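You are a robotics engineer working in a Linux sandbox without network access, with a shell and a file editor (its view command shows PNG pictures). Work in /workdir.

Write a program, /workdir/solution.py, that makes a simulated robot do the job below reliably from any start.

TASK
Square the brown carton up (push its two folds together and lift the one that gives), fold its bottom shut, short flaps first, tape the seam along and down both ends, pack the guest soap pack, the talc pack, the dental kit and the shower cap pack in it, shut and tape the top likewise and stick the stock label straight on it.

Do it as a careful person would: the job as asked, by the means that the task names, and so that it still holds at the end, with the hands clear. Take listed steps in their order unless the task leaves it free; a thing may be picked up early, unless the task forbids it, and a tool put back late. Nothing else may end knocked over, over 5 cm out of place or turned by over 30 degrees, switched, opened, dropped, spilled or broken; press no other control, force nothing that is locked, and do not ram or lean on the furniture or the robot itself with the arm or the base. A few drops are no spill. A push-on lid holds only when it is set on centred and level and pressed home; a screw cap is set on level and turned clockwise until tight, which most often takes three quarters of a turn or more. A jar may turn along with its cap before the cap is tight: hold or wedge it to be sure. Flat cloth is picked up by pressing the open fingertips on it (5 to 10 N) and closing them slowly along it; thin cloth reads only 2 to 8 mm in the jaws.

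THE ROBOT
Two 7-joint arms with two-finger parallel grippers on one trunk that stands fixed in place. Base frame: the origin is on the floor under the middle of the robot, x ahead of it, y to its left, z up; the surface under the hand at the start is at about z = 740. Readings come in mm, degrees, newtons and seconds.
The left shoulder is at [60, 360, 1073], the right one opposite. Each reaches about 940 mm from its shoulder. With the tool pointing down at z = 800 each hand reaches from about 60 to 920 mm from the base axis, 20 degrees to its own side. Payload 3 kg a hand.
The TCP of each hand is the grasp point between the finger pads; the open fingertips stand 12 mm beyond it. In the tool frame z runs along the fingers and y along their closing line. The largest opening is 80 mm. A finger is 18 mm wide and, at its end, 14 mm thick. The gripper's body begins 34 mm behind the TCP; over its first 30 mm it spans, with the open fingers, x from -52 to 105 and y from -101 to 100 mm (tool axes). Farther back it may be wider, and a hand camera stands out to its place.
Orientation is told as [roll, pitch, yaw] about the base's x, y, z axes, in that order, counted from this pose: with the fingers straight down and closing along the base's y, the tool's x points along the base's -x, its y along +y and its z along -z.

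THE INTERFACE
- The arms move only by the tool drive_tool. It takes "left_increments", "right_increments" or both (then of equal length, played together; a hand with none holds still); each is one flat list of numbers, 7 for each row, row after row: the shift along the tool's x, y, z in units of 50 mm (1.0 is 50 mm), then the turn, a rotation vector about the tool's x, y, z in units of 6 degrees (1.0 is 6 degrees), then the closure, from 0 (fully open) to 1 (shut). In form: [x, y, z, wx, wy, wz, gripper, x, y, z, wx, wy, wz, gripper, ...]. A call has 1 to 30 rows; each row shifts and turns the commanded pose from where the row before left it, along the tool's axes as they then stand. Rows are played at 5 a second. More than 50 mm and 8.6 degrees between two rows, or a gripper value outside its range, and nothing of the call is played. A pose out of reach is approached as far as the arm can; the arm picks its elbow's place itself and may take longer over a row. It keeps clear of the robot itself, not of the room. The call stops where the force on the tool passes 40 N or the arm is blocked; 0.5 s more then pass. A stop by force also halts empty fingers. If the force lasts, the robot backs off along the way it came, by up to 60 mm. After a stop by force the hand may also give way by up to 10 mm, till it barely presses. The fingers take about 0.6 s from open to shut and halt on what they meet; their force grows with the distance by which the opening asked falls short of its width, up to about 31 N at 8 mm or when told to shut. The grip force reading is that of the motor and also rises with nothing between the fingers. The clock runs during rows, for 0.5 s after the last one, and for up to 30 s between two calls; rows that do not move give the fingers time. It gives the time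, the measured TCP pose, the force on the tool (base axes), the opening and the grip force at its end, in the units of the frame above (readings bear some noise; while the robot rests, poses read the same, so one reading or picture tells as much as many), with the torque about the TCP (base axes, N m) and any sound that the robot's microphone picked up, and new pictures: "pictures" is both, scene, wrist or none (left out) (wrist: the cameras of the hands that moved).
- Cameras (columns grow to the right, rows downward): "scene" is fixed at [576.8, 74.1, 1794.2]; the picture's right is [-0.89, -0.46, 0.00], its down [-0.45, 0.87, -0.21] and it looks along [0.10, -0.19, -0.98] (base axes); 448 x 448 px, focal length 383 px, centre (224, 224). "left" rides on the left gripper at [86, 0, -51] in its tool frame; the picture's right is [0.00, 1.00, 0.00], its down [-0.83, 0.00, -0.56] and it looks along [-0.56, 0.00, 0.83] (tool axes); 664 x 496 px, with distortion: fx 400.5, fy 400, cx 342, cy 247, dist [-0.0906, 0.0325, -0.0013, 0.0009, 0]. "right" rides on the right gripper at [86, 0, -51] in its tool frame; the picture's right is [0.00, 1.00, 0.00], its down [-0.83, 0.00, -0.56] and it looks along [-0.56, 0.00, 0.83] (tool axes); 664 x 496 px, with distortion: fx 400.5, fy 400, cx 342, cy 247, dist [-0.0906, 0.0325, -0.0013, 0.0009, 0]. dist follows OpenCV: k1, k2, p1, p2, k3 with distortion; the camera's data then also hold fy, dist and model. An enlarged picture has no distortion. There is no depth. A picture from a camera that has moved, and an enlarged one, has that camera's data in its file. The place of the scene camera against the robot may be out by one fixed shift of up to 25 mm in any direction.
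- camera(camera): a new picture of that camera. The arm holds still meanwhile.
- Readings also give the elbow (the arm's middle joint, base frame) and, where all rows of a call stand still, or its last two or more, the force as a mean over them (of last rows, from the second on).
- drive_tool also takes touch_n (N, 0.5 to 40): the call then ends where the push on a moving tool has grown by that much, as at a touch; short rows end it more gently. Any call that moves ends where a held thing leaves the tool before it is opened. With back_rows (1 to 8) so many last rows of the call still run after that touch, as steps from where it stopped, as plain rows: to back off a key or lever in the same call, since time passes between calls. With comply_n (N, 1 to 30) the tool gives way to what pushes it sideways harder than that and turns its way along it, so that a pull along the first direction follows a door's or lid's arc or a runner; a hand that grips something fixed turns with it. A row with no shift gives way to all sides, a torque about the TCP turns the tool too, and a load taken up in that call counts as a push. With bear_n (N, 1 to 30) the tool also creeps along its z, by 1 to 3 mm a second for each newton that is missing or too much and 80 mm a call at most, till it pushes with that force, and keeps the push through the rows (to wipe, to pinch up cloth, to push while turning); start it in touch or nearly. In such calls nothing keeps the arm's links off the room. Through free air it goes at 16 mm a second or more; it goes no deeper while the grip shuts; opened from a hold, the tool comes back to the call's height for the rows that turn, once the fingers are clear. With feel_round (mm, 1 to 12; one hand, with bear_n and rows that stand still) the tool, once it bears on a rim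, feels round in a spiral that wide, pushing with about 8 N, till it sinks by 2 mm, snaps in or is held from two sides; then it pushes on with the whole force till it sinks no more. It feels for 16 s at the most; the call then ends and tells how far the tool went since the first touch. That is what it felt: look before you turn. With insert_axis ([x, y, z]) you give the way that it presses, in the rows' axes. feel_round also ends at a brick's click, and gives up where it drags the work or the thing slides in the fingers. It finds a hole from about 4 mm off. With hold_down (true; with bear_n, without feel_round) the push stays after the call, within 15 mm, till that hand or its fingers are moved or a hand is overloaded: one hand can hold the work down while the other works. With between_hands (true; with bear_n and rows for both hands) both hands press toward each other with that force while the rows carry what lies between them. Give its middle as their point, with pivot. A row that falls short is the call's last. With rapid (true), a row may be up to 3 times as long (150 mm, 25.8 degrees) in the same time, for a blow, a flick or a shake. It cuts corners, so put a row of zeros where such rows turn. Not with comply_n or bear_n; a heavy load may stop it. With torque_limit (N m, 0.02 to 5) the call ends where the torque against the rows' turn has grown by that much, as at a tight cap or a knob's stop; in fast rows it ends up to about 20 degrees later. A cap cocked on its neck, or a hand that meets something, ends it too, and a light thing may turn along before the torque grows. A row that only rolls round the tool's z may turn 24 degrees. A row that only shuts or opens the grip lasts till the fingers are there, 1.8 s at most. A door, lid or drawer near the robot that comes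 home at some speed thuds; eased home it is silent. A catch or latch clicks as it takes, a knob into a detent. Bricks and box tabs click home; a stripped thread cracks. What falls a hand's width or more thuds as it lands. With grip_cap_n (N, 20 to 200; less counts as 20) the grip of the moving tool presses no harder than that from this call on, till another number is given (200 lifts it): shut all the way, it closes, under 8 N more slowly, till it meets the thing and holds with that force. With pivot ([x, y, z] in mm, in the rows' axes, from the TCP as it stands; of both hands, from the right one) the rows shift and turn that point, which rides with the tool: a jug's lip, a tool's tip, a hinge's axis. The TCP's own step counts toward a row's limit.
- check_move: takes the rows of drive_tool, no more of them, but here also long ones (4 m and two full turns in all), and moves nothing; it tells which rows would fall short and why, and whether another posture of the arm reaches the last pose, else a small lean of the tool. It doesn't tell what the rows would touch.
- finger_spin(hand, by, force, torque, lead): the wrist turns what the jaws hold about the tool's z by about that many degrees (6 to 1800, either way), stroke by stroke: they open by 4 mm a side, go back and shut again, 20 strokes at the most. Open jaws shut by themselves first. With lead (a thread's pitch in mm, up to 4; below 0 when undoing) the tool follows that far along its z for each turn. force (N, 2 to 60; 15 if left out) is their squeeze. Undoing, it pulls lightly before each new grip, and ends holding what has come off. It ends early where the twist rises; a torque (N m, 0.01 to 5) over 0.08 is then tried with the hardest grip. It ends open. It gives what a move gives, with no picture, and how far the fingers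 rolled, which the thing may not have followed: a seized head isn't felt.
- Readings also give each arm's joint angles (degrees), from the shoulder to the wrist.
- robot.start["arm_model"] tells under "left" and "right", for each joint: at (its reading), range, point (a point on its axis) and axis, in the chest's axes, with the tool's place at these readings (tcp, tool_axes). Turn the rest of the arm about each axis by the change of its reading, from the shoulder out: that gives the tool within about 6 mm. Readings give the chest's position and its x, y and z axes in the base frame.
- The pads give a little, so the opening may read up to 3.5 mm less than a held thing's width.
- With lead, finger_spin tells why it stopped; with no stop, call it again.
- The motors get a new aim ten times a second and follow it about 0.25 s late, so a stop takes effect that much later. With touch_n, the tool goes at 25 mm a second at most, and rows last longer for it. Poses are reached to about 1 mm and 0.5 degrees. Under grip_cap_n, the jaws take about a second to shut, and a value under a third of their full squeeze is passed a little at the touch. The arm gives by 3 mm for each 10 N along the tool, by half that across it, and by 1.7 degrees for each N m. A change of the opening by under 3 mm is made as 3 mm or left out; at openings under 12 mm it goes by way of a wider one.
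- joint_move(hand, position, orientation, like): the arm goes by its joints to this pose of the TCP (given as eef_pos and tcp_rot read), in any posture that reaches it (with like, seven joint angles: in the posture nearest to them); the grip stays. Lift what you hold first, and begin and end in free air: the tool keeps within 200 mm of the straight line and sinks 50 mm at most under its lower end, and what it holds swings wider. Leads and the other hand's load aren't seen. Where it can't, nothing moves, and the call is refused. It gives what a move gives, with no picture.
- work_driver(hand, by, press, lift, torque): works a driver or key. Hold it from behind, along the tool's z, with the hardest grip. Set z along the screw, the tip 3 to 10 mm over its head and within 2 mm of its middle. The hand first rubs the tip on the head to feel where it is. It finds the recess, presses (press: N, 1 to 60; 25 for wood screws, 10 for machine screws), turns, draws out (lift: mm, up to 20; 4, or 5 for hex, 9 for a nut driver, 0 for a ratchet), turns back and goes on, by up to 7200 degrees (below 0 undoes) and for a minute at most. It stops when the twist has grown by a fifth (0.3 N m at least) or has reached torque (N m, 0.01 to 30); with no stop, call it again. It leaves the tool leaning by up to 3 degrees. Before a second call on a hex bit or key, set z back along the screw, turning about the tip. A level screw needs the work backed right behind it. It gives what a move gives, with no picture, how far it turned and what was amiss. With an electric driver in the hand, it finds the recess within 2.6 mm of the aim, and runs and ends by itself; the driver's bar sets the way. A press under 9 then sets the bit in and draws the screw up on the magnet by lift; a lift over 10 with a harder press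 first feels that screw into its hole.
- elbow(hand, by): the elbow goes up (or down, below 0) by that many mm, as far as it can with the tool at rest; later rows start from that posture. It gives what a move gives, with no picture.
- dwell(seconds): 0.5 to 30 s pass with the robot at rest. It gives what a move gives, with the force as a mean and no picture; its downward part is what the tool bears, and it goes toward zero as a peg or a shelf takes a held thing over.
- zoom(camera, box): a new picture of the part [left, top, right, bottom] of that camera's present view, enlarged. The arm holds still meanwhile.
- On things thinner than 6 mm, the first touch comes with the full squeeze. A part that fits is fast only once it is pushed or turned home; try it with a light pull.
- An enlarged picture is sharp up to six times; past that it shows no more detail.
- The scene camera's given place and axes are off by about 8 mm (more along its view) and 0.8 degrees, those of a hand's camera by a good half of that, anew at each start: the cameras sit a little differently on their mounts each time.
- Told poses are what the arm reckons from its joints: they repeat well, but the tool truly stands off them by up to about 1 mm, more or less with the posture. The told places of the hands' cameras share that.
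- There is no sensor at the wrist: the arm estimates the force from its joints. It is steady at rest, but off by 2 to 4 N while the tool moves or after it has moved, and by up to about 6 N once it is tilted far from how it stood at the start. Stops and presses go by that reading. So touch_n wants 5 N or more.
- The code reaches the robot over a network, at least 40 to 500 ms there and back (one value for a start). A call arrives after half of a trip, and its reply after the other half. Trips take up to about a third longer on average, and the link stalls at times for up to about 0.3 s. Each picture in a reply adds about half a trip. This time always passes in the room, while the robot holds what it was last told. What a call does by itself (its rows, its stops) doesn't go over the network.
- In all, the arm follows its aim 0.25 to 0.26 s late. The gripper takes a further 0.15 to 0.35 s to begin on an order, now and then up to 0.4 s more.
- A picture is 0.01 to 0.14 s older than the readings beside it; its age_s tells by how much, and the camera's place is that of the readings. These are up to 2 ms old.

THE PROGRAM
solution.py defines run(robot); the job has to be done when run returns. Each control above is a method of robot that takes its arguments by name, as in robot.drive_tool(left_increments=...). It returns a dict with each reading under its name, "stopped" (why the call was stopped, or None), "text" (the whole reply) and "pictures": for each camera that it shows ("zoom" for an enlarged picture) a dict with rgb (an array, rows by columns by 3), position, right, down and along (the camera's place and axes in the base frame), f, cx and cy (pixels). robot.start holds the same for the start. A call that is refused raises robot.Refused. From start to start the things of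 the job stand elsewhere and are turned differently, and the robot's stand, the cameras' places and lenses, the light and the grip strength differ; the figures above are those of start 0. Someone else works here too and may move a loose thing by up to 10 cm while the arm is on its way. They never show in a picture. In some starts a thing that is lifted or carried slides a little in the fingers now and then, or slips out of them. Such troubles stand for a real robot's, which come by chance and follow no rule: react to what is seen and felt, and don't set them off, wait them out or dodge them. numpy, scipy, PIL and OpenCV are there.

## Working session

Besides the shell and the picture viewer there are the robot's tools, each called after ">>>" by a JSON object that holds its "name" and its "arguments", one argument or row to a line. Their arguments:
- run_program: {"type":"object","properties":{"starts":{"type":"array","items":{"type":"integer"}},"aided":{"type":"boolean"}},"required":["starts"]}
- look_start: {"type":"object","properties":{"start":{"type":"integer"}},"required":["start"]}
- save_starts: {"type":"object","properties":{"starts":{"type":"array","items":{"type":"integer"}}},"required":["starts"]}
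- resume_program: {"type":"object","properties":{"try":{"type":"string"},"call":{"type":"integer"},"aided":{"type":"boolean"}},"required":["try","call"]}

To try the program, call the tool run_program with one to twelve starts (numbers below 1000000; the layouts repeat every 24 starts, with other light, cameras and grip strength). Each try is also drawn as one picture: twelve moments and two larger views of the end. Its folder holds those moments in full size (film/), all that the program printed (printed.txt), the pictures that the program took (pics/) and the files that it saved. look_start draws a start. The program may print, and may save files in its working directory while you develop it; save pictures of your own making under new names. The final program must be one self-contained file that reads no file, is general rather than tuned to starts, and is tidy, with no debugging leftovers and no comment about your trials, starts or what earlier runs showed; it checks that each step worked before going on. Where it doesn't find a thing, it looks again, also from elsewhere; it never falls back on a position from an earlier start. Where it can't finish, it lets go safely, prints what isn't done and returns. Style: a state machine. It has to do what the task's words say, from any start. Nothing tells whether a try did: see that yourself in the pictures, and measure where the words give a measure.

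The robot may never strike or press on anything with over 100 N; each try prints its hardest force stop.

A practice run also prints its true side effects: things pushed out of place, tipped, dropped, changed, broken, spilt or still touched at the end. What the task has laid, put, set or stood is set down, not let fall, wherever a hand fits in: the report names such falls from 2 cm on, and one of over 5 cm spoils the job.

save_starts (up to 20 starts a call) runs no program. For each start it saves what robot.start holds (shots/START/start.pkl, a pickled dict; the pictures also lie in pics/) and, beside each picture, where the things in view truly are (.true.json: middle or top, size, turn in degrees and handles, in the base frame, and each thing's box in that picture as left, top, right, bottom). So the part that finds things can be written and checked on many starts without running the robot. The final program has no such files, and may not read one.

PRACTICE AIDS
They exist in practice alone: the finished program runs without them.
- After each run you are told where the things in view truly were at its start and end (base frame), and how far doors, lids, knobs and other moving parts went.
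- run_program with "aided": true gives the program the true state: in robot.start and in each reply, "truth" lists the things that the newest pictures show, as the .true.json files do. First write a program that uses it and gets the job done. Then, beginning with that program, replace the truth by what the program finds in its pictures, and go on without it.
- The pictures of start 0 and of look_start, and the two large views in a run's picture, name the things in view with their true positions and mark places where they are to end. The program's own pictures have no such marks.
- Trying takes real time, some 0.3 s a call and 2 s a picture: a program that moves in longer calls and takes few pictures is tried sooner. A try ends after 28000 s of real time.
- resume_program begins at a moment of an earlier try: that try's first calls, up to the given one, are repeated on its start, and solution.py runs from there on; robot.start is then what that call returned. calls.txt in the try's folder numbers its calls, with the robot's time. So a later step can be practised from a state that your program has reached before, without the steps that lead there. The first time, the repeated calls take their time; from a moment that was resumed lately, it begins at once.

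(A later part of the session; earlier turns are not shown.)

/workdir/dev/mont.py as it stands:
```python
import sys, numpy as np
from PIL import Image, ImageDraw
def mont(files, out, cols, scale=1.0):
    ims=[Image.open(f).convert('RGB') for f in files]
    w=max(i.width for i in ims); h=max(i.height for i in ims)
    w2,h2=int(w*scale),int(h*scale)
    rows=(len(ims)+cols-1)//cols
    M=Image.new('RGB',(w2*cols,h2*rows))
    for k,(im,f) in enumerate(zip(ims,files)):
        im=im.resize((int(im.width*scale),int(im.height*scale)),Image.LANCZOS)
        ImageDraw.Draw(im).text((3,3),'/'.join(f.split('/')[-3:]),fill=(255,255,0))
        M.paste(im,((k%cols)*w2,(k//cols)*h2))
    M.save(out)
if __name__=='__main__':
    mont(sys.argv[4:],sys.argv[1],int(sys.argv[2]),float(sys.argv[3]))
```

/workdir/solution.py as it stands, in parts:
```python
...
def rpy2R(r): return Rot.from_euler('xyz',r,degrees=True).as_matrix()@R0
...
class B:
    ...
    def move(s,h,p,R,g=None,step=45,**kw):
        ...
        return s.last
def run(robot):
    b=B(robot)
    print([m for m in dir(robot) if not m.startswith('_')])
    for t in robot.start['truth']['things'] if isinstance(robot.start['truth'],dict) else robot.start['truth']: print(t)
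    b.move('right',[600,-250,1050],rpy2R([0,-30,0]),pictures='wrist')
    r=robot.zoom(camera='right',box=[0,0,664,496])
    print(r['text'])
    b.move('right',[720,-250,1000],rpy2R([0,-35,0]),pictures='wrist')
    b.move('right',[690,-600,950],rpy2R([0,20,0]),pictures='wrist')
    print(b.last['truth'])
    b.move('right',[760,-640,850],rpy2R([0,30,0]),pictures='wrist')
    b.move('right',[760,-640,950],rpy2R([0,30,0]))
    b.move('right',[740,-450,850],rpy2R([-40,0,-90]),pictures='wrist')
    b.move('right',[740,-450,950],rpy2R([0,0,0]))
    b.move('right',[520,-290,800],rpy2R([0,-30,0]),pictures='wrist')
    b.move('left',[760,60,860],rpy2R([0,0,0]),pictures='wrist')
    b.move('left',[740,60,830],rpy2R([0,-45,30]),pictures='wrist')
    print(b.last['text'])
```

>>> {"name": "run_program", "arguments": {
  "starts": [0],
  "aided": true
}}

```text
start 0: the program ran to its end; ended at 18 s after 11 calls; force stops 0; side effects: none; picture: runs/003_start0/film.png
truly, at the start (base frame, mm): brown carton middle [736.0, -215.0, 742.0], turned -87.0 degrees; guest soap pack middle [600.0, 36.0, 756.0], turned -112.0 degrees; brown carton inside top [692.0, -217.0, 818.0], turned -87.0 degrees; talc pack middle [702.0, 232.0, 757.0], turned 49.0 degrees; dental kit middle [717.0, -20.0, 754.0], turned -122.0 degrees; shower cap pack middle [586.0, 151.0, 754.0], turned 29.0 degrees; stock label middle [843.0, 124.0, 815.0], turned -56.0 degrees; brown carton left bottom flap middle [649.0, -185.0, 748.0], turned to 0.0 degrees (shut 90.0, open 0.0); brown carton front bottom flap middle [647.0, -220.0, 742.0], turned to 0.0 degrees (shut 90.0, open 0.0); brown carton back bottom flap middle [656.0, -370.0, 751.0], turned to 0.0 degrees (shut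 90.0, open 0.0); brown carton left wall middle [734.0, -180.0, 748.0], turned to 2.0 degrees (shut 90.0, open 0.0); brown carton right bottom flap middle [662.0, -404.0, 744.0], turned to -0.0 degrees (shut 90.0, open 0.0); brown carton back wall middle [745.0, -364.0, 751.0], turned to 178.0 degrees (shut 90.0, open 0.0); label feeder middle [865.0, 139.0, 777.0], turned -56.0 degrees; brown carton left top flap middle [819.0, -175.0, 748.0], turned to 0.0 degrees (shut 90.0, open 0.0); brown carton front top flap middle [825.0, -209.0, 742.0], turned to 0.0 degrees (shut 90.0, open 0.0)
truly, at the end (base frame, mm): brown carton middle [736.0, -215.0, 742.0], turned -87.0 degrees; brown carton inside top [692.0, -217.0, 818.0], turned -87.0 degrees; talc pack middle [702.0, 232.0, 757.0], turned 49.0 degrees; dental kit middle [717.0, -20.0, 754.0], turned -122.0 degrees; shower cap pack middle [586.0, 151.0, 754.0], turned 29.0 degrees; stock label middle [843.0, 124.0, 815.0], turned -56.0 degrees; brown carton front bottom flap middle [647.0, -220.0, 742.0], turned to 0.0 degrees (shut 90.0, open 0.0); label feeder middle [865.0, 139.0, 777.0], turned -56.0 degrees; brown carton back bottom flap middle [656.0, -370.0, 751.0], turned to 0.0 degrees (shut 90.0, open 0.0); brown carton left bottom flap middle [649.0, -185.0, 748.0], turned to 0.0 degrees (shut 90.0, open 0.0); brown carton right bottom flap middle [662.0, -404.0, 744.0], turned to -0.0 degrees (shut 90.0, open 0.0); brown carton back wall middle [745.0, -364.0, 751.0], turned to 178.0 degrees (shut 90.0, open 0.0); brown carton left wall middle [734.0, -180.0, 748.0], turned to 2.0 degrees (shut 90.0, open 0.0); brown carton left top flap middle [819.0, -175.0, 748.0], turned to 0.0 degrees (shut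 90.0, open 0.0); brown carton front top flap middle [825.0, -209.0, 742.0], turned to 0.0 degrees (shut 90.0, open 0.0); brown carton back top flap middle [834.0, -359.0, 751.0], turned to 0.0 degrees (shut 90.0, open 0.0)
truly, parts that move: brown carton left bottom flap turns from 90 (shut) to 0 (open) degrees: 0 at the start, 0 to 0 on the way, 0 at the end; brown carton front bottom flap turns from 90 (shut) to 0 (open) degrees: 0 at the start, 0 to 0 on the way, 0 at the end; brown carton back bottom flap turns from 90 (shut) to 0 (open) degrees: 0 at the start, 0 to 0 on the way, 0 at the end; brown carton left wall turns from 90 (shut) to 0 (open) degrees: 2 at the start, 2 to 2 on the way, 2 at the end; brown carton right bottom flap turns from 90 (shut) to 0 (open) degrees: -0 at the start, -0 to -0 on the way, -0 at the end; brown carton back wall turns from 90 (shut) to 0 (open) degrees: 178 at the start, 178 to 178 on the way, 178 at the end; brown carton left top flap turns from 90 (shut) to 0 (open) degrees: 0 at the start, 0 to 0 on the way, 0 at the end; brown carton front top flap turns from 90 (shut) to 0 (open) degrees: 0 at the start, 0 to 0 on the way, 0 at the end
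ton back bottom flap', 'centre': [656.0, -370.0, 751.0], 'handles': [[629.0, -407.0, 751.0]], 'moves': 'turns', 'axis': [0.06, -1.0, 0.0], 'pivot': [694.0, -367.0, 751.0], 'now': 0.0, 'shut_open': [90.0, 0.0]}, {'name': 'brown carton back wall', 'centre': [745.0, -364.0, 751.0], 'moves': 'turns', 'axis': [-1.0, -0.06, 0.0], 'pivot': [752.0, -474.0, 749.0], 'now': 178.0, 'shut_open': [90.0, 0.0]}, {'name': 'brown carton right top flap', 'centre': [832.0, -394.0, 744.0], 'handles': [[862.0, -393.0, 744.0]], 'moves': 'turns', 'axis': [0.06, -1.0, 0.03], 'pivot': [794.0, -397.0, 744.0], 'now': -0.0, 'shut_open': [90.0, 0.0]}, {'name': 'brown carton back top flap', 'centre': [834.0, -359.0, 751.0], 'handles': [[863.0, -357.0, 751.0]], 'moves': 'turns', 'axis': [-0.06, 1.0, 0.0], 'pivot': [796.0, -361.0, 751.0], 'now': 0.0, 'shut_open': [90.0, 0.0]}, {'name': 'label feeder', 'centre': [865.0, 139.0, 777.0], 'size': [120.0, 118.0, 75.0], 'yaw': -56.0, 'tilt': 0, 'foot_top_z': [740.0, 815.0]}, {'name': 'brown carton front bottom flap', 'centre': [647.0, -220.0, 742.0], 'handles': [[616.0, -186.0, 742.0]], 'moves': 'turns', 'axis': [-0.06, 1.0, 0.0], 'pivot': [686.0, -218.0, 742.0], 'now': 0.0, 'shut_open': [90.0, 0.0]}]
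right [ 760. -640.  850.] -> [728.0, -620.9, 897.5] [0.1, 24.8, 0.2] None
right [ 760. -640.  950.] -> [727.5, -621.0, 898.6] [0.1, 24.8, 0.1] None
right [ 740. -450.  850.] -> [730.0, -556.3, 879.7] [-20.2, 23.3, -37.1] None
right [ 740. -450.  950.] -> [739.5, -450.2, 950.1] [-0.2, 0.0, 0.0] None
right [ 520. -290.  800.] -> [519.9, -289.8, 800.8] [0.4, -30.2, 0.0] None
left [760.  60. 860.] -> [760.6, 60.7, 860.5] [0.1, 0.1, 0.0] None
left [740.  60. 830.] -> [739.9, 58.9, 829.5] [-0.3, -44.9, 30.0] None
time_s: 17.6
left_eef_pos: [739.9, 58.9, 829.5]
left_tcp_rot: [-0.3, -44.9, 30.0]
left_contact_force: [0.6, 0.2, 1.4]
left_torque: [0.09, 0.25, -0.01]
left_opening: 80.2
left_grip_force: 0.1
left_joint angles: [57.9, 54.3, -36.8, 93.8, -32.7, 22.9, 97.8]
left_elbow: [259.0, 135.9, 1204.0]
right_eef_pos: [520.0, -290.0, 799.7]
right_tcp_rot: [0.4, -30.0, 0.1]
right_contact_force: [0.2, -1.0, -1.0]
right_torque: [0.04, -0.33, -0.23]
right_opening: 80.2
right_grip_force: 0.0
right_joint angles: [18.6, 26.2, -6.1, 155.2, 7.4, -30.8, 6.3]
right_elbow: [264.8, -301.1, 1320.1]
left joints allow a turn about the tool's z of: [320.0, -70.0]
chest position: [-0.1, -0.1, 1073.1]
chest axes: [[1.0, -0.0001, 0.0001], [0.0001, 1.0, 0.0], [-0.0001, 0.0, 1.0]]
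```

```bash
cd /workdir; ls -R runs/003_start0; cat runs/003_start0/calls.txt | cut -c1-300; cat runs/003_start0/printed.txt | cut -c1-2500
```

```text
runs/003_start0:
calls.txt
film
film.png
pics
printed.txt
solution.py

runs/003_start0/film:
00_0s.png
01_0s.png
02_5s.png
03_5s.png
04_5s.png
05_11s.png
06_11s.png
07_18s.png
08_18s.png
09_18s.png
10_18s.png
11_18s.png

runs/003_start0/pics:
000_left.json
000_left.png
000_right.json
000_right.png
000_scene.json
000_scene.png
001_right.json
001_right.png
002_zoom.json
002_zoom.png
003_right.json
003_right.png
004_right.json
004_right.png
006_right.json
006_right.png
008_right.json
008_right.png
011_right.json
011_right.png
012_left.json
012_left.png
013_left.json
013_left.png
1 1.4 s drive_tool
2 1.5 s zoom
3 2.7 s drive_tool
4 5.1 s drive_tool
5 6.4 s drive_tool
6 7.2 s drive_tool
7 9.1 s drive_tool
8 11.3 s drive_tool
9 13.3 s drive_tool
10 15.4 s drive_tool
11 17.6 s drive_tool
['Refused', 'start']
{'name': 'brown carton', 'centre': [736.0, -215.0, 742.0], 'size': [220.0, 101.0, 4.0], 'yaw': -87.0, 'tilt': 0, 'foot_top_z': [740.0, 743.0]}
{'name': 'guest soap pack', 'centre': [600.0, 36.0, 756.0], 'size': [84.0, 54.0, 32.0], 'yaw': -112.0, 'tilt': 0, 'foot_top_z': [740.0, 772.0]}
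{'name': 'brown carton inside', 'top': [692.0, -217.0, 818.0], 'size': [208.0, 138.0], 'yaw': -87.0}
{'name': 'talc pack', 'centre': [702.0, 232.0, 757.0], 'size': [88.0, 48.0, 34.0], 'yaw': 49.0, 'tilt': 0, 'foot_top_z': [740.0, 774.0]}
{'name': 'dental kit', 'centre': [717.0, -20.0, 754.0], 'size': [125.0, 36.0, 28.0], 'yaw': -122.0, 'tilt': 0, 'foot_top_z': [740.0, 768.0]}
{'name': 'shower cap pack', 'centre': [586.0, 151.0, 754.0], 'size': [70.0, 50.0, 28.0], 'yaw': 29.0, 'tilt': 0, 'foot_top_z': [740.0, 768.0]}
{'name': 'stock label', 'centre': [843.0, 124.0, 815.0], 'size': [76.0, 114.0, 0.0], 'yaw': -56.0, 'tilt': 0, 'foot_top_z': [814.0, 816.0]}
{'name': 'brown carton left bottom flap', 'centre': [649.0, -185.0, 748.0], 'handles': [[621.0, -210.0, 749.0]], 'moves': 'turns', 'axis': [0.06, -1.0, 0.03], 'pivot': [687.0, -182.0, 748.0], 'now': 0.0, 'shut_open': [90.0, 0.0]}
{'name': 'brown carton front bottom flap', 'centre': [647.0, -220.0, 742.0], 'handles': [[616.0, -186.0, 742.0]], 'moves': 'turns', 'axis': [-0.06, 1.0, 0.0], 'pivot': [686.0, -218.0, 742.0], 'now': 0.0, 'shut_open': [90.0, 0.0]}
{'name': 'brown carton back bottom flap', 'centre': [656.0, -370.0, 751.0], 'handles': [[629.0, -407.0, 751.0]], 'moves': 'turns', 'axis': [0.06, -1.0, 0.0], 'pivot': [694.0, -367.0, 751.0], 'now': 0.0, 'shut_open': [90.0, 0.0]}
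{'name': 'brown carton left wall', 'centre': [734.0, -180.0, 748.0], 'moves': 'turns', 'axis': [-1.0, -0.06, 0.0], 'pivot': [738.0, -254.0, 749.0], 'now': 2.0, 'shut_open': [90.0, 0.0]}
{'name': 'brown carton right bottom flap', 'centre': [662.0, -404.0, 744.0], 'handles': [[631.0, -382.0, 744.0]], 'moves': 'turns', 'axis': [-0.06, 1.0, -0.03], 'pivot': [700.0, -402.0, 744.0], 'now': -0.0, 'shut_open': [90.0, 0.0]}
{'name': 'brown carton back wall', 'centre': [745.0, -364.0, 751.0], 'moves': 'turns', 'axis': [-1.0, -0.06, 0.0], 'pivot': [752.0, -474.0, 749.0], 'now': 178.0, 'shut_open': [90.0, 0.0]}
{'name': 'label feeder', 'centre': [865.0, 139.0, 777.0], 'size': [120.0, 118.0, 75.0], 'yaw': -56.0, 'tilt': 0, 'foot_top_z': [740.0, 815.0]}
{'name': 'brown carton left top flap', 'centre': [819.0, -175.0, 748.0], 'handles': [[849.0, -173.0, 748.0]], 'moves': 'turns', 'axis': [-0.06, 1.0, -0.03], 'pivot': [781.0, -177.0, 748.0], 'now': 0.0, 'shut_open': [90.0, 0.0]}
{'name': 'brown carton front top flap', 'centre': [825.0, -209.0, 742.0], 'handles': [[855.0, -208.0, 742.0]], 'moves': 'turns', 'axis': [0.06, -1.0, 0.0], 'pivot': [787.0, -212.0, 742.0], 'now': 0.0, 'shut_open': [90.0, 0.0]}
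right [ 600. -250. 1050.] -> [599.9, -249.1, 1050.2] [0.1, -29.6, -0.2] None
0.94 times; it has an f, cx and cy of its own
right [ 720. -250. 1000.] -> [719.8, -249.6, 1001.0] [-0.3, -34.9, 0.2] None
right [ 690. -600.  950.] -> [691.6, -601.0, 948.5] [0.3, 19.7, 0.2] None
[{'name': 'brown carton', 'centre': [736.0, -215.0, 742.0], 'size': [220.0, 101.0, 4.0], 'yaw': -87.0, 'tilt': 0, 'foot_top_z': [740.0, 743.0]}, {'name': 'guest soap pack', 'centre': [600.0, 36.0, 756.0], 'size': [84.0, 54.0, 32.0], 'yaw': -112.0, 'tilt': 0, 'foot_top_z': [740.0, 772.0]}, {'name': 'brown carton inside', 'top': [692.0, -217.0, 818.0], 'size': [208.0, 138.0], 'yaw': -87.0}, {'name': 'talc pack', 'centre': [702.0, 232.0, 757.0], 'size': [88.0, 48.0, 34.0], 'yaw': 49.0, 'tilt': 0, 'foot_top_z': [740.0, 774.0]}, {'name': 'dental kit', 'centre': [717.0, -20.0, 754.0], 'size': [125.0, 36.0, 28.0], 'yaw': -122.0, 'tilt': 0, 'foot_top_z': [740.0, 768.0]}, {'name': 'shower cap pack', 'centre': [586.0, 151.0, 754.0], 'size': [70.0, 50.0, 28.0], 'yaw': 29.0, 'tilt': 0, 'foot_top_z': [740.0, 768.0]}, {'name': 'stock label', 'centre': [843.0, 124.0, 815.0], 'size': [76.0, 114.0, 0.0], 'yaw': -56.0, 'tilt': 0, 'foot_top_z': [814.0, 816.0]}, {'name': 'blue tape gun', 'centre': [739.0, -598.0, 769.0], 'size': [307.0, 125.0, 58.0], 'yaw': -2.0, 'tilt': 0, 'foot_top_z': [740.0, 798.0], 'handles': [[646.0, -613.0, 769.0]]}, {'name': 'brown carton right bottom flap', 'centre': [662.0, -404.0, 744.0], 'handles': [[631.0, -382.0, 744.0]], 'moves': 'turns', 'axis': [-0.06, 1.0, -0.03], 'pivot': [700.0, -402.0, 744.0], 'now': -0.0, 'shut_open': [90.0, 0.0]}, {'name': 'brown carton right wall', 'centre': [747.0, -400.0, 744.0], 'moves': 'turns', 'axis': [-1.0, -0.06, 0.0], 'pivot': [743.0, -324.0, 743.0], 'now':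 2.0, 'shut_open': [90.0, 0.0]}, {'name': 'brown carton back bottom flap', 'centre': [656.0, -370.0, 751.0], 'handles': [[629.0, -407.0, 751.0]], 'moves': 'turns', 'axis': [0.06, -1.0, 0.0], 'pivot': [694.0, -367.0, 751.0], 'now': 0.0, 'shut_open': [90.0, 0.0]}, {'name': 'brown carton back wall', 'centre': [745.0, -364.0, 751.0], 'moves': 'turns', 'axis': [-1.0, -0.06, 0.0], 'pivot': [752.0, -474.0, 749.0], 'now': 178.0, 'shut_open': [90.0, 0.0]}, {'name': 'brown carton right top flap', 'centre': [832.0, -394.0, 744.0], 'handles': [[862.0, -393.0, 744.0]], 'moves': 'turns', 'axis': [0.06, -1.0, 0.03], 'pivot': [794.0, -397.0, 744.0], 'now': -0.0, 'shut_open': [90.0, 0.0]}, {'name': 'brown carton back top flap', 'centre': [834.0, -359.0, 751.0], 'handles': [[863.0, -357.0, 751.0]], 'moves': 'turns', 'axis': [-0.06, 1.0, 0.0], 'pivot': [796.0, -361.0, 751.0], 'now': 0.0, 'shut_open': [90.0, 0.0]}, {'name': 'label feeder', 'centre': [865.0, 139.0, 777.0], 'size
right [ 760. -640.  850.] -> [728.0, -620.9, 897.5] [0.1, 24.8, 0.2] None
right [ 760. -640.  950.] -> [727.5, -621.0, 898.6] [0.1, 24.8, 0.1] None
right [ 740. -450.  850.] -> [730.0, -556.3, 879.7] [-20.2, 23.3, -37.1] None
right [ 740. -450.  950.] -> [739.5, -450.2, 950.1] [-0.2, 0.0, 0.0] None
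right [ 520. -290.  800.] -> [519.9, -289.8, 800.8] [0.4, -30.2, 0.0] None
left [760.  60. 860.] -> [760.6, 60.7, 860.5] [0.1, 0.1, 0.0] None
left [740.  60. 830.] -> [739.9, 58.9, 829.5] [-0.3, -44.9, 30.0] None
time_s: 17.6
left_eef_pos: [739.9, 58.9, 829.5]
left_tcp_rot: [-0.3, -44.9, 30.0]
left_contact_force: [0.6, 0.2, 1.4]
left_torque: [0.09, 0.25, -0.01]
left_opening: 80.2
left_grip_force: 0.1
left_joint angles: [57.9, 54.3, -36.8, 93.8, -32.7, 22.9, 97.8]
left_elbow: [259.0, 135.9, 1204.0]
right_eef_pos: [520.0, -290.0, 799.7]
right_tcp_rot: [0.4, -30.0, 0.1]
right_contact_force: [0.2, -1.0, -1.0]
right_torque: [0.04, -0.33, -0.23]
right_opening: 80.2
right_grip_force: 0.0
right_joint angles: [18.6, 26.2, -6.1, 155.2, 7.4, -30.8, 6.3]
right_elbow: [264.8, -301.1, 1320.1]
left joints allow a turn about the tool's z of: [320.0, -70.0]
chest position: [-0.1, -0.1, 1073.1]
chest axes: [[1.0, -0.0001, 0.0001], [0.0001, 1.0, 0.0], [-0.0001, 0.0, 1.0]]
```

View /workdir/runs/003_start0/film.png

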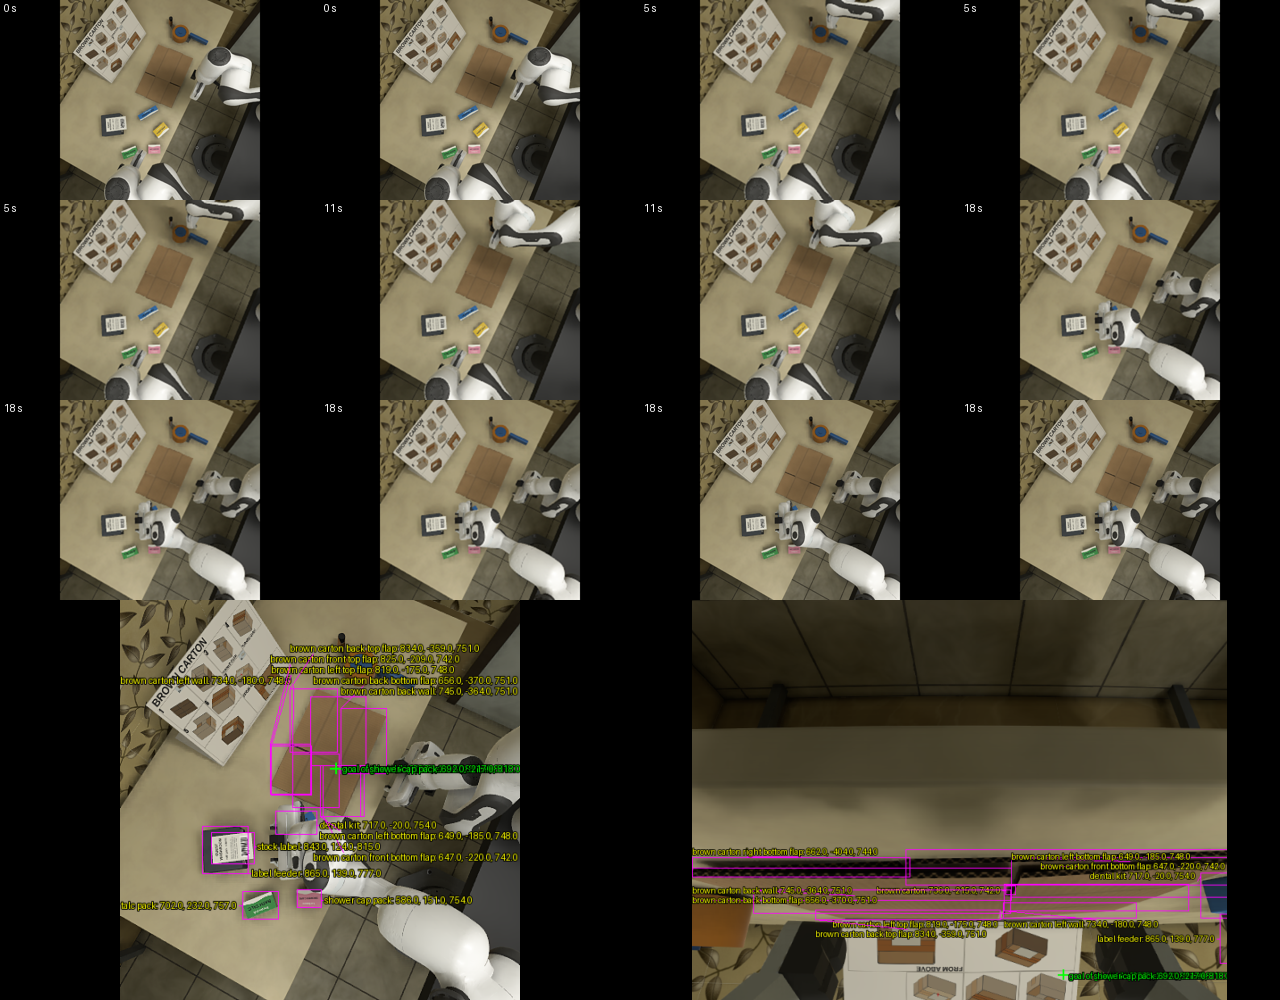

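```bash
cd /workdir; python3 -c "
from PIL import Image
import glob
for n in ['001_right','003_right','004_right','006_right','008_right','011_right','012_left','013_left']:
    Image.open(f'runs/003_start0/pics/{n}.png').rotate(180).save(f'dev/r_{n}.png')
"; python3 dev/mont.py dev/m1.png 2 1.3 dev/r_00{1,3,4,6}_right.png;  python3 dev/mont.py dev/m2.png 2 1.3 dev/r_008_right.png dev/r_011_right.png dev/r_01{2,3}_left.png
```

```text
(no output)
```

View /workdir/dev/m1.png

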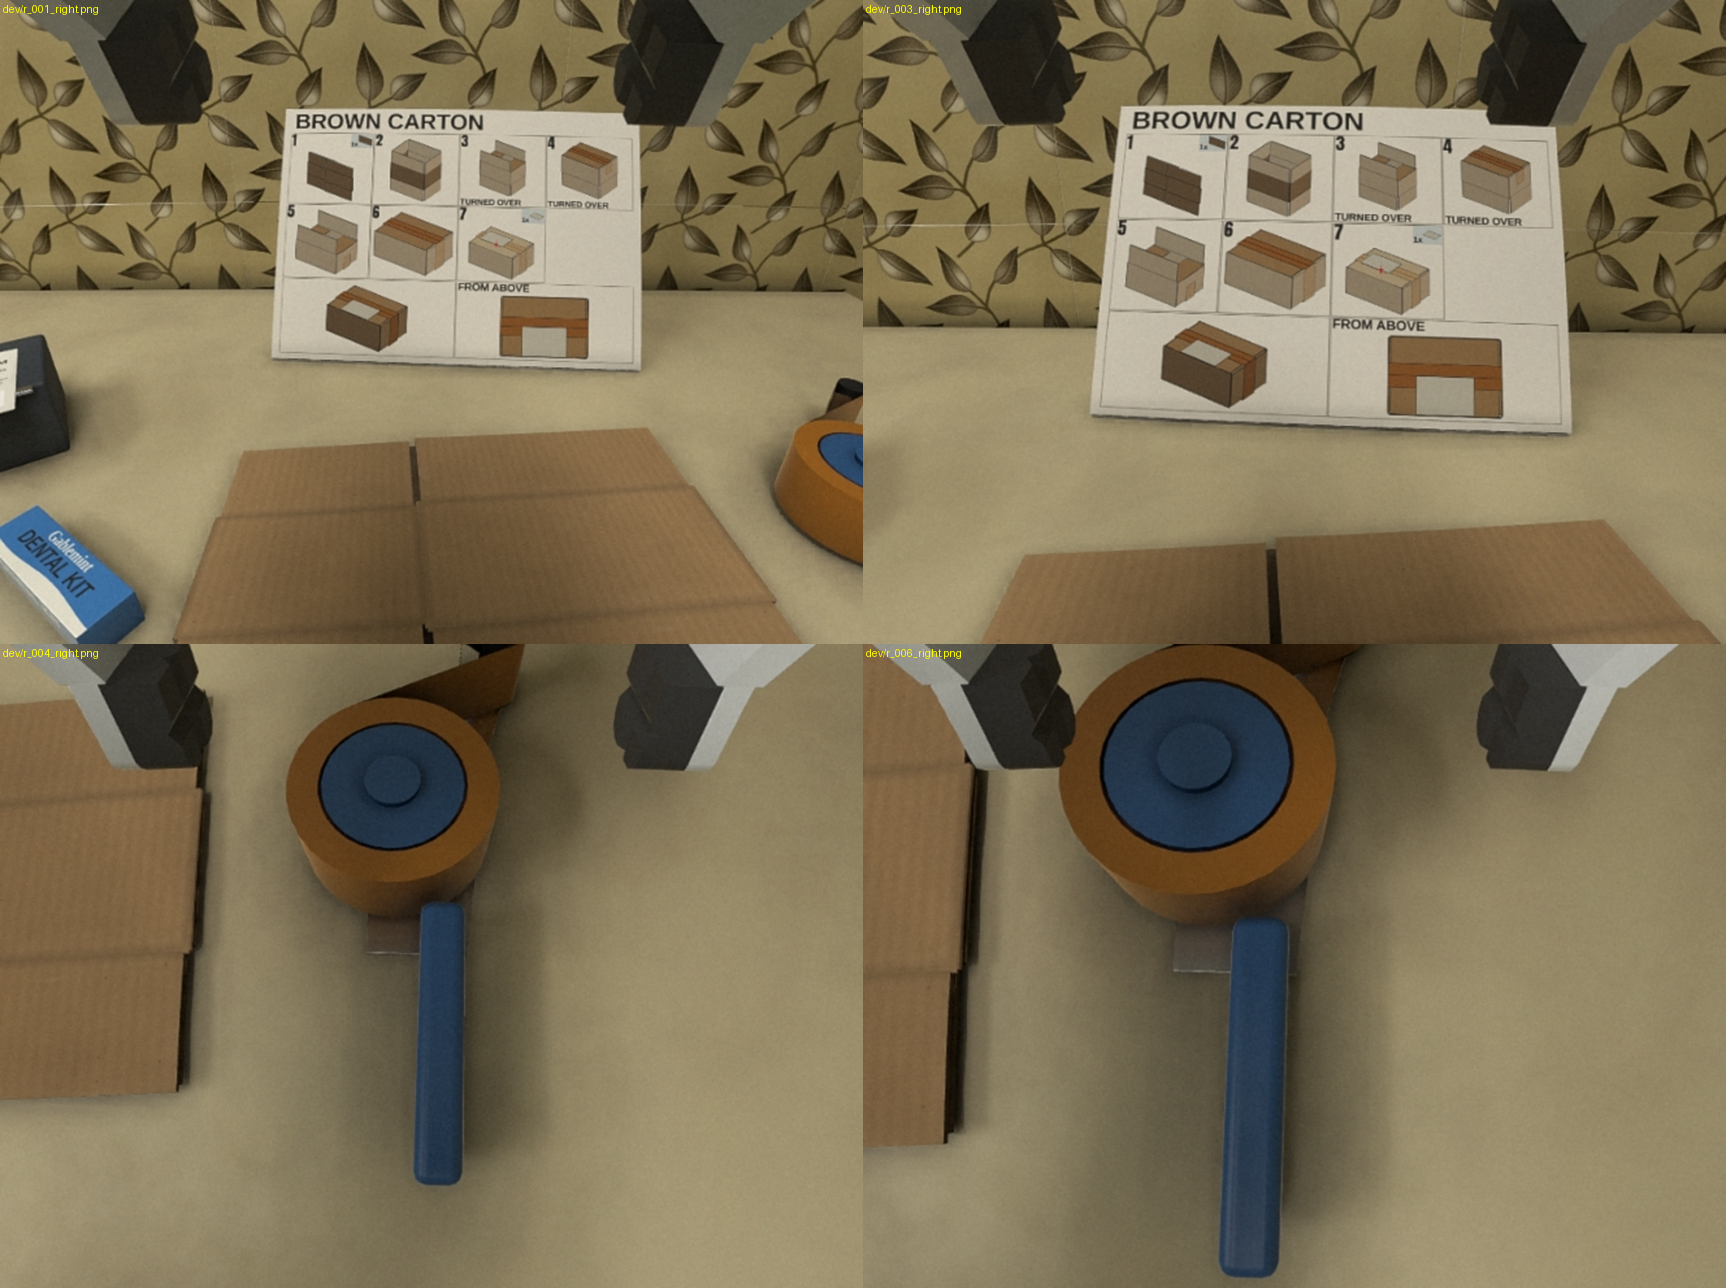

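View /workdir/dev/m2.png

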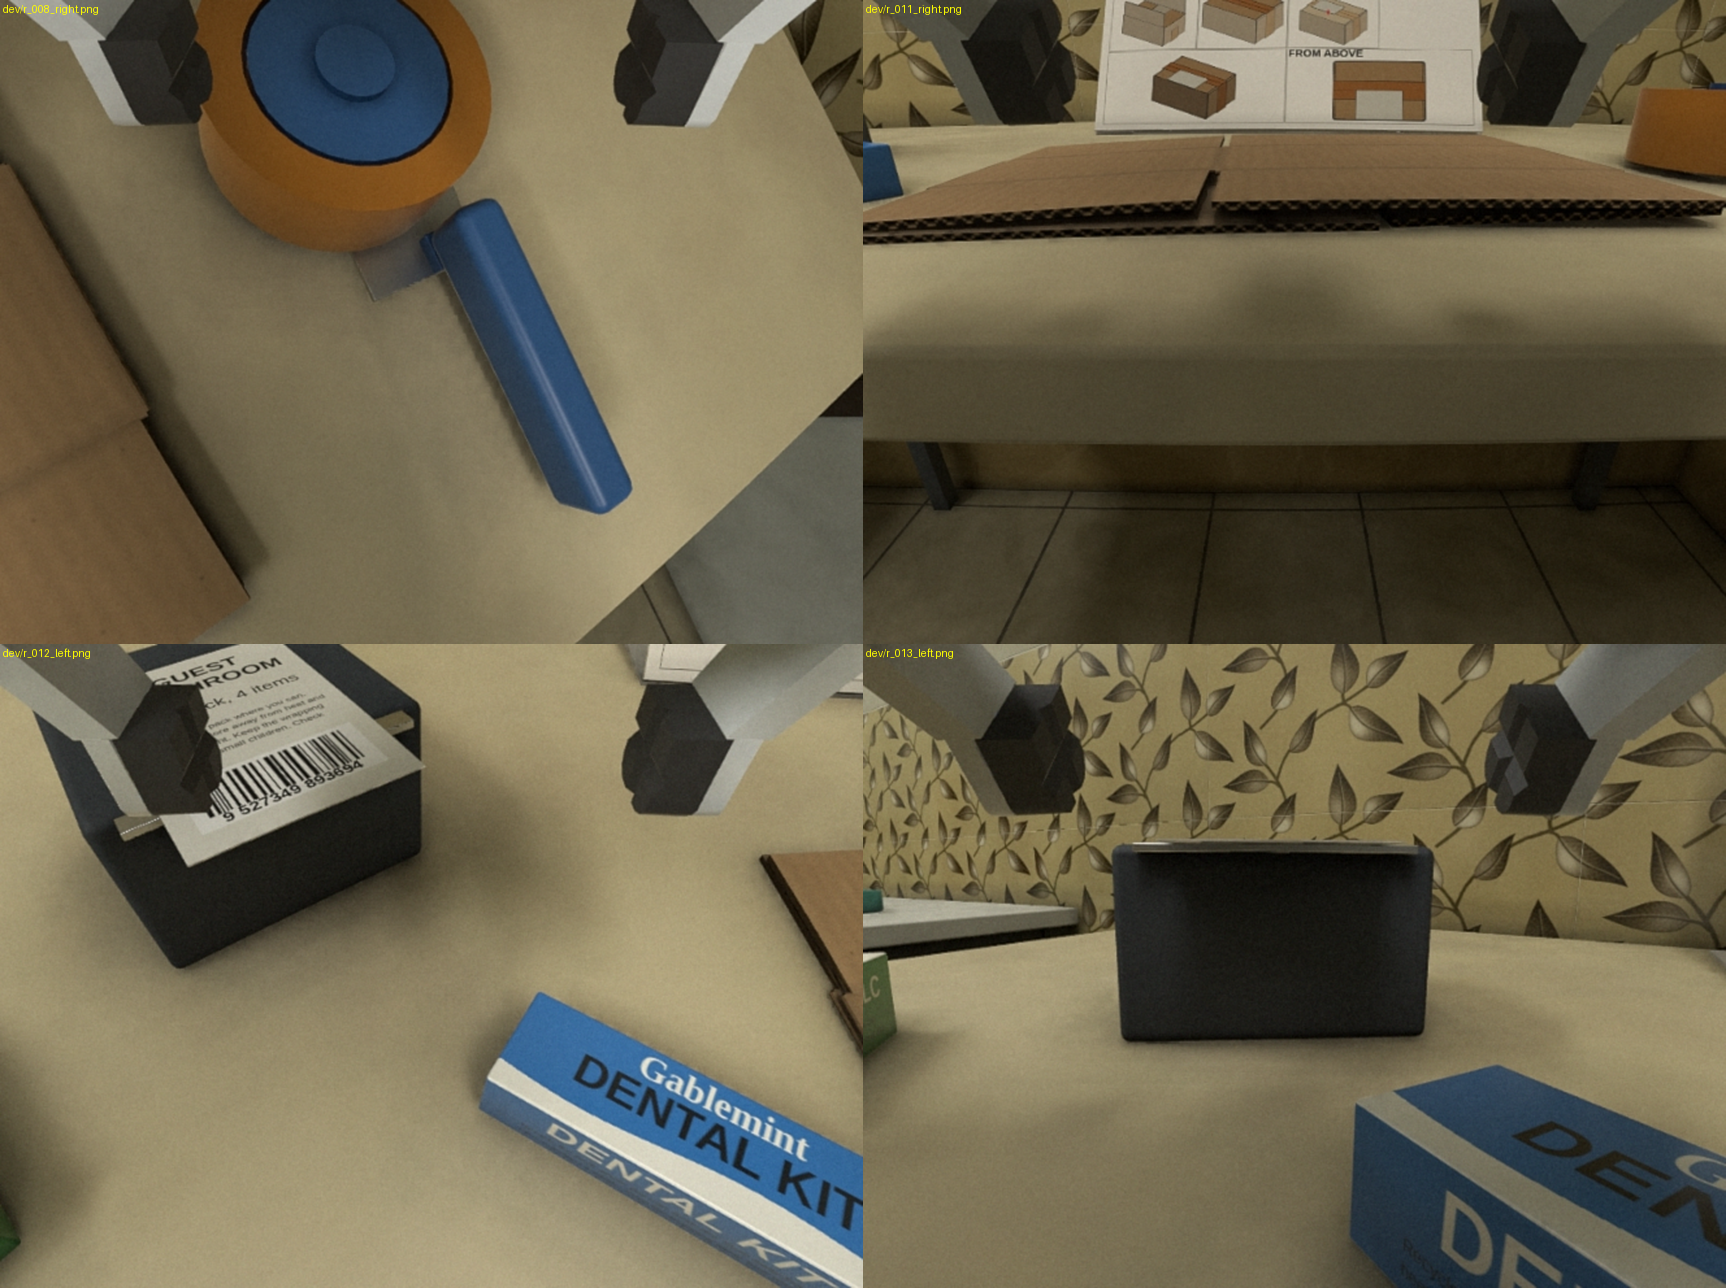

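```bash
cd /workdir; python3 - <<'E'
s=open('solution.py').read()
s=s[:s.index('def run(robot)')]
open('dev/base0.py','w').write(s)
s+='''
def lookR(cam_to, up=(0,0,1)):
    a=np.array(cam_to,float); a/=np.linalg.norm(a)
    d=np.array(up,float); d-=a*(a@d); d/=np.linalg.norm(d)
    r=np.cross(d,a)
    C=np.array([[0,1,0],[-.83,0,-.56],[-.56,0,.83]]).T; C/=np.linalg.norm(C,axis=0)
    return np.c_[r,d,a]@C.T
def look(b,h,cam,tgt,up=(0,0,1)):
    R=lookR(np.array(tgt)-np.array(cam),up)
    return b.move(h,np.array(cam)-R@np.array([86,0,-51]),R,pictures='wrist')
def run(robot):
    b=B(robot)
    b.move('right',[720,-250,1000],rpy2R([0,-35,0]))
    robot.zoom(camera='right',box=[110,150,490,430])
    robot.zoom(camera='right',box=[120,160,490,260])
    b.move('right',[646,-613,900],rpy2R([0,0,-2]))
    b.move('right',[646,-613,769],rpy2R([0,0,-2]),pictures='wrist')
    b.move('right',[646,-613,769],rpy2R([0,0,-2]),g=1)
    print(b.last['text'])
    b.move('right',[646,-613,900],rpy2R([0,0,-2]),pictures='wrist')
    print(robot.dwell(seconds=1)['text'])
    b.move('right',[500,-200,950],rpy2R([0,0,45]))
    b.move('left',[600,300,1000],rpy2R([0,0,-45]))
    look(b,'left',[620,170,1100],[620,-80,950],up=(0,0,1))
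    look(b,'left',[620,150,960],[620,-80,950],up=(0,0,1))
    b.move('right',[500,-200,950],rpy2R([0,0,90]))
    look(b,'left',[560,230,960],[520,0,950],up=(0,0,1))
    b.move('right',[500,-150,1000],rpy2R([90,0,0]),pictures='both')
    look(b,'left',[640,150,1000],[640,-150,1000],up=(0,0,1))
    look(b,'left',[700,50,950],[700,-150,950],up=(0,0,1))
    print(b.last['text'])
'''
open('solution.py','w').write(s)
E
```

```text
(no output)
```

>>> {"name": "run_program", "arguments": {
  "starts": [0],
  "aided": true
}}

```text
start 0: the program ran to its end; ended at 31 s after 17 calls; force stops 0; side effects: gc gun is still touched; picture: runs/004_start0/film.png
truly, at the start (base frame, mm): brown carton middle [736.0, -215.0, 742.0], turned -87.0 degrees; guest soap pack middle [600.0, 36.0, 756.0], turned -112.0 degrees; brown carton inside top [692.0, -217.0, 818.0], turned -87.0 degrees; talc pack middle [702.0, 232.0, 757.0], turned 49.0 degrees; dental kit middle [717.0, -20.0, 754.0], turned -122.0 degrees; shower cap pack middle [586.0, 151.0, 754.0], turned 29.0 degrees; stock label middle [843.0, 124.0, 815.0], turned -56.0 degrees; brown carton left bottom flap middle [649.0, -185.0, 748.0], turned to 0.0 degrees (shut 90.0, open 0.0); brown carton front bottom flap middle [647.0, -220.0, 742.0], turned to 0.0 degrees (shut 90.0, open 0.0); brown carton back bottom flap middle [656.0, -370.0, 751.0], turned to 0.0 degrees (shut 90.0, open 0.0); brown carton left wall middle [734.0, -180.0, 748.0], turned to 2.0 degrees (shut 90.0, open 0.0); brown carton right bottom flap middle [662.0, -404.0, 744.0], turned to -0.0 degrees (shut 90.0, open 0.0); brown carton back wall middle [745.0, -364.0, 751.0], turned to 178.0 degrees (shut 90.0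, open 0.0); label feeder middle [865.0, 139.0, 777.0], turned -56.0 degrees; brown carton left top flap middle [819.0, -175.0, 748.0], turned to 0.0 degrees (shut 90.0, open 0.0); brown carton front top flap middle [825.0, -209.0, 742.0], turned to 0.0 degrees (shut 90.0, open 0.0)
truly, at the end (base frame, mm): guest soap pack middle [600.0, 36.0, 756.0], turned -112.0 degrees; brown carton inside top [691.0, -217.0, 818.0], turned -87.0 degrees; talc pack middle [702.0, 232.0, 757.0], turned 49.0 degrees; dental kit middle [717.0, -20.0, 754.0], turned -122.0 degrees; shower cap pack middle [586.0, 151.0, 754.0], turned 29.0 degrees; stock label middle [843.0, 124.0, 815.0], turned -56.0 degrees; blue tape gun middle [584.0, -115.0, 1003.0], turned 25.0 degrees; brown carton left wall middle [734.0, -179.0, 748.0], turned to 2.0 degrees (shut 90.0, open 0.0); brown carton left bottom flap middle [649.0, -184.0, 748.0], turned to 0.0 degrees (shut 90.0, open 0.0); brown carton front bottom flap middle [647.0, -220.0, 742.0], turned to 0.0 degrees (shut 90.0, open 0.0); brown carton left top flap middle [819.0, -174.0, 748.0], turned to 0.0 degrees (shut 90.0, open 0.0); label feeder middle [865.0, 139.0, 777.0], turned -56.0 degrees; brown carton front top flap middle [825.0, -209.0, 742.0], turned to 0.0 degrees (shut 90.0, open 0.0); brown carton back bottom flap middle [656.0, -369.0, 751.0], turned to 0.0 degrees (shut 90.0, open 0.0); brown carton back wall middle [745.0, -364.0, 751.0], turned to 178.0 degrees (shut 90.0, open 0.0); brown carton back top flap middle [834.0, -358.0, 751.0], turned to 0.0 degrees (shut 90.0, open 0.0)
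truly, parts that move: brown carton left bottom flap turns from 90 (shut) to 0 (open) degrees: 0 at the start, 0 to 0 on the way, 0 at the end; brown carton front bottom flap turns from 90 (shut) to 0 (open) degrees: 0 at the start, 0 to 0 on the way, 0 at the end; brown carton back bottom flap turns from 90 (shut) to 0 (open) degrees: 0 at the start, 0 to 0 on the way, 0 at the end; brown carton left wall turns from 90 (shut) to 0 (open) degrees: 2 at the start, 2 to 2 on the way, 2 at the end; brown carton right bottom flap turns from 90 (shut) to 0 (open) degrees: -0 at the start, -0 to -0 on the way, -0 at the end; brown carton back wall turns from 90 (shut) to 0 (open) degrees: 178 at the start, 178 to 178 on the way, 178 at the end; brown carton left top flap turns from 90 (shut) to 0 (open) degrees: 0 at the start, 0 to 0 on the way, 0 at the end; brown carton front top flap turns from 90 (shut) to 0 (open) degrees: 0 at the start, 0 to 0 on the way, 0 at the end
-220.0]
chest position: [0.0, -0.1, 1073.1]
chest axes: [[1.0, 0.0, 0.0], [0.0, 1.0, 0.0], [0.0, 0.0, 1.0]]
right [ 646. -613.  900.] -> [646.0, -612.6, 897.9] [-0.3, 0.5, -2.0] None
time_s: 11.1
left_eef_pos: [624.5, 254.7, 1023.8]
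left_tcp_rot: [0.0, 0.1, 0.0]
left_contact_force: [0.6, -0.8, 0.6]
left_mean force: [0.56, -0.76, 0.67]
left_torque: [0.33, -0.07, -0.21]
left_opening: 80.2
left_grip_force: 0.0
left_joint angles: [5.5, 7.2, 5.3, 116.6, -0.8, 56.2, 11.1]
left_elbow: [180.1, 341.1, 1375.8]
right_eef_pos: [645.9, -612.6, 898.7]
right_tcp_rot: [-0.3, 0.7, -2.0]
right_contact_force: [0.6, 0.7, -4.2]
right_mean force: [0.9, 0.72, -4.55]
right_torque: [-0.06, 0.16, 0.02]
right_opening: 22.0
right_grip_force: 30.9
right_joint angles: [-24.9, 27.5, 1.8, 106.7, -1.9, 46.4, -20.0]
right_elbow: [260.0, -450.0, 1315.1]
chest position: [0.1, -0.2, 1073.1]
chest axes: [[1.0, 0.0, -0.0001], [0.0, 1.0, 0.0001], [0.0001, -0.0001, 1.0]]
right [ 500. -200.  950.] -> [500.6, -199.8, 952.0] [-0.2, -0.1, 44.8] None
left [ 600.  300. 1000.] -> [599.9, 300.0, 1000.3] [0.3, -0.2, -45.1] None
left [ 620.           70.49905545 1090.17340175] -> [621.2, 71.9, 1089.8] [-0.1, -25.0, -89.8] None
left [620.          57.85054121 998.80047995] -> [618.9, 56.9, 999.1] [0.0, -53.8, -89.9] None
right [ 500. -200.  950.] -> [499.8, -200.4, 950.6] [-0.2, 0.1, 89.7] None
left [544.21527331 139.23782151 998.85961089] -> [544.5, 137.9, 999.5] [0.0, -53.3, -99.8] None
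right [ 500. -150. 1000.] -> [500.6, -150.1, 999.6] [90.5, 1.1, -0.1] None
left [ 640.           59.62290085 1042.76657515] -> [640.3, 59.6, 1042.8] [-0.6, -55.8, -89.8] None
left [700.         -40.37709915 992.76657515] -> [703.1, -38.0, 994.8] [0.3, -56.2, -90.5] None
time_s: 30.9
left_eef_pos: [703.1, -38.0, 994.8]
left_tcp_rot: [0.3, -56.2, -90.5]
left_contact_force: [5.1, 2.8, 2.9]
left_torque: [0.42, -0.07, -0.13]
left_opening: 79.0
left_grip_force: 0.1
left_joint angles: [6.5, 36.6, 21.9, 90.6, 58.0, 46.5, -107.4]
left_elbow: [305.0, 301.1, 1280.9]
right_eef_pos: [499.5, -153.0, 998.4]
right_tcp_rot: [89.9, 1.0, -0.8]
right_contact_force: [-4.3, -7.9, -10.1]
right_torque: [-0.31, 0.9, -0.53]
right_opening: 24.3
right_grip_force: 31.3
right_joint angles: [-12.7, 9.8, 13.0, 141.2, 89.7, 87.5, -59.9]
right_elbow: [194.0, -370.9, 1370.8]
left joints allow a turn about the tool's z of: [160.0, -230.0]
chest position: [0.2, -0.3, 1073.1]
chest axes: [[1.0, -0.0002, -0.0002], [0.0002, 1.0, 0.0001], [0.0002, -0.0001, 1.0]]
```

```bash
cd /workdir; ls runs/004_start0/pics/*.png; python3 -c "
from PIL import Image
import glob,os
for f in glob.glob('runs/004_start0/pics/*.png'):
    Image.open(f).rotate(180).save('dev/r_'+os.path.basename(f))
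"; python3 dev/mont.py dev/m1.png 2 1.2 $(ls runs/004_start0/pics/*zoom.png | sed 's#runs/004_start0/pics/#dev/r_#');  python3 dev/mont.py dev/m2.png 3 1.0 $(ls runs/004_start0/pics/*left.png | tail -n +2| sed 's#runs/004_start0/pics/#dev/r_#')
```

```text
runs/004_start0/pics/000_left.png
runs/004_start0/pics/000_right.png
runs/004_start0/pics/000_scene.png
runs/004_start0/pics/002_zoom.png
runs/004_start0/pics/003_zoom.png
runs/004_start0/pics/005_right.png
runs/004_start0/pics/008_right.png
runs/004_start0/pics/013_left.png
runs/004_start0/pics/014_left.png
runs/004_start0/pics/017_left.png
runs/004_start0/pics/018_right.png
runs/004_start0/pics/018_scene.png
runs/004_start0/pics/019_left.png
runs/004_start0/pics/020_left.png
```

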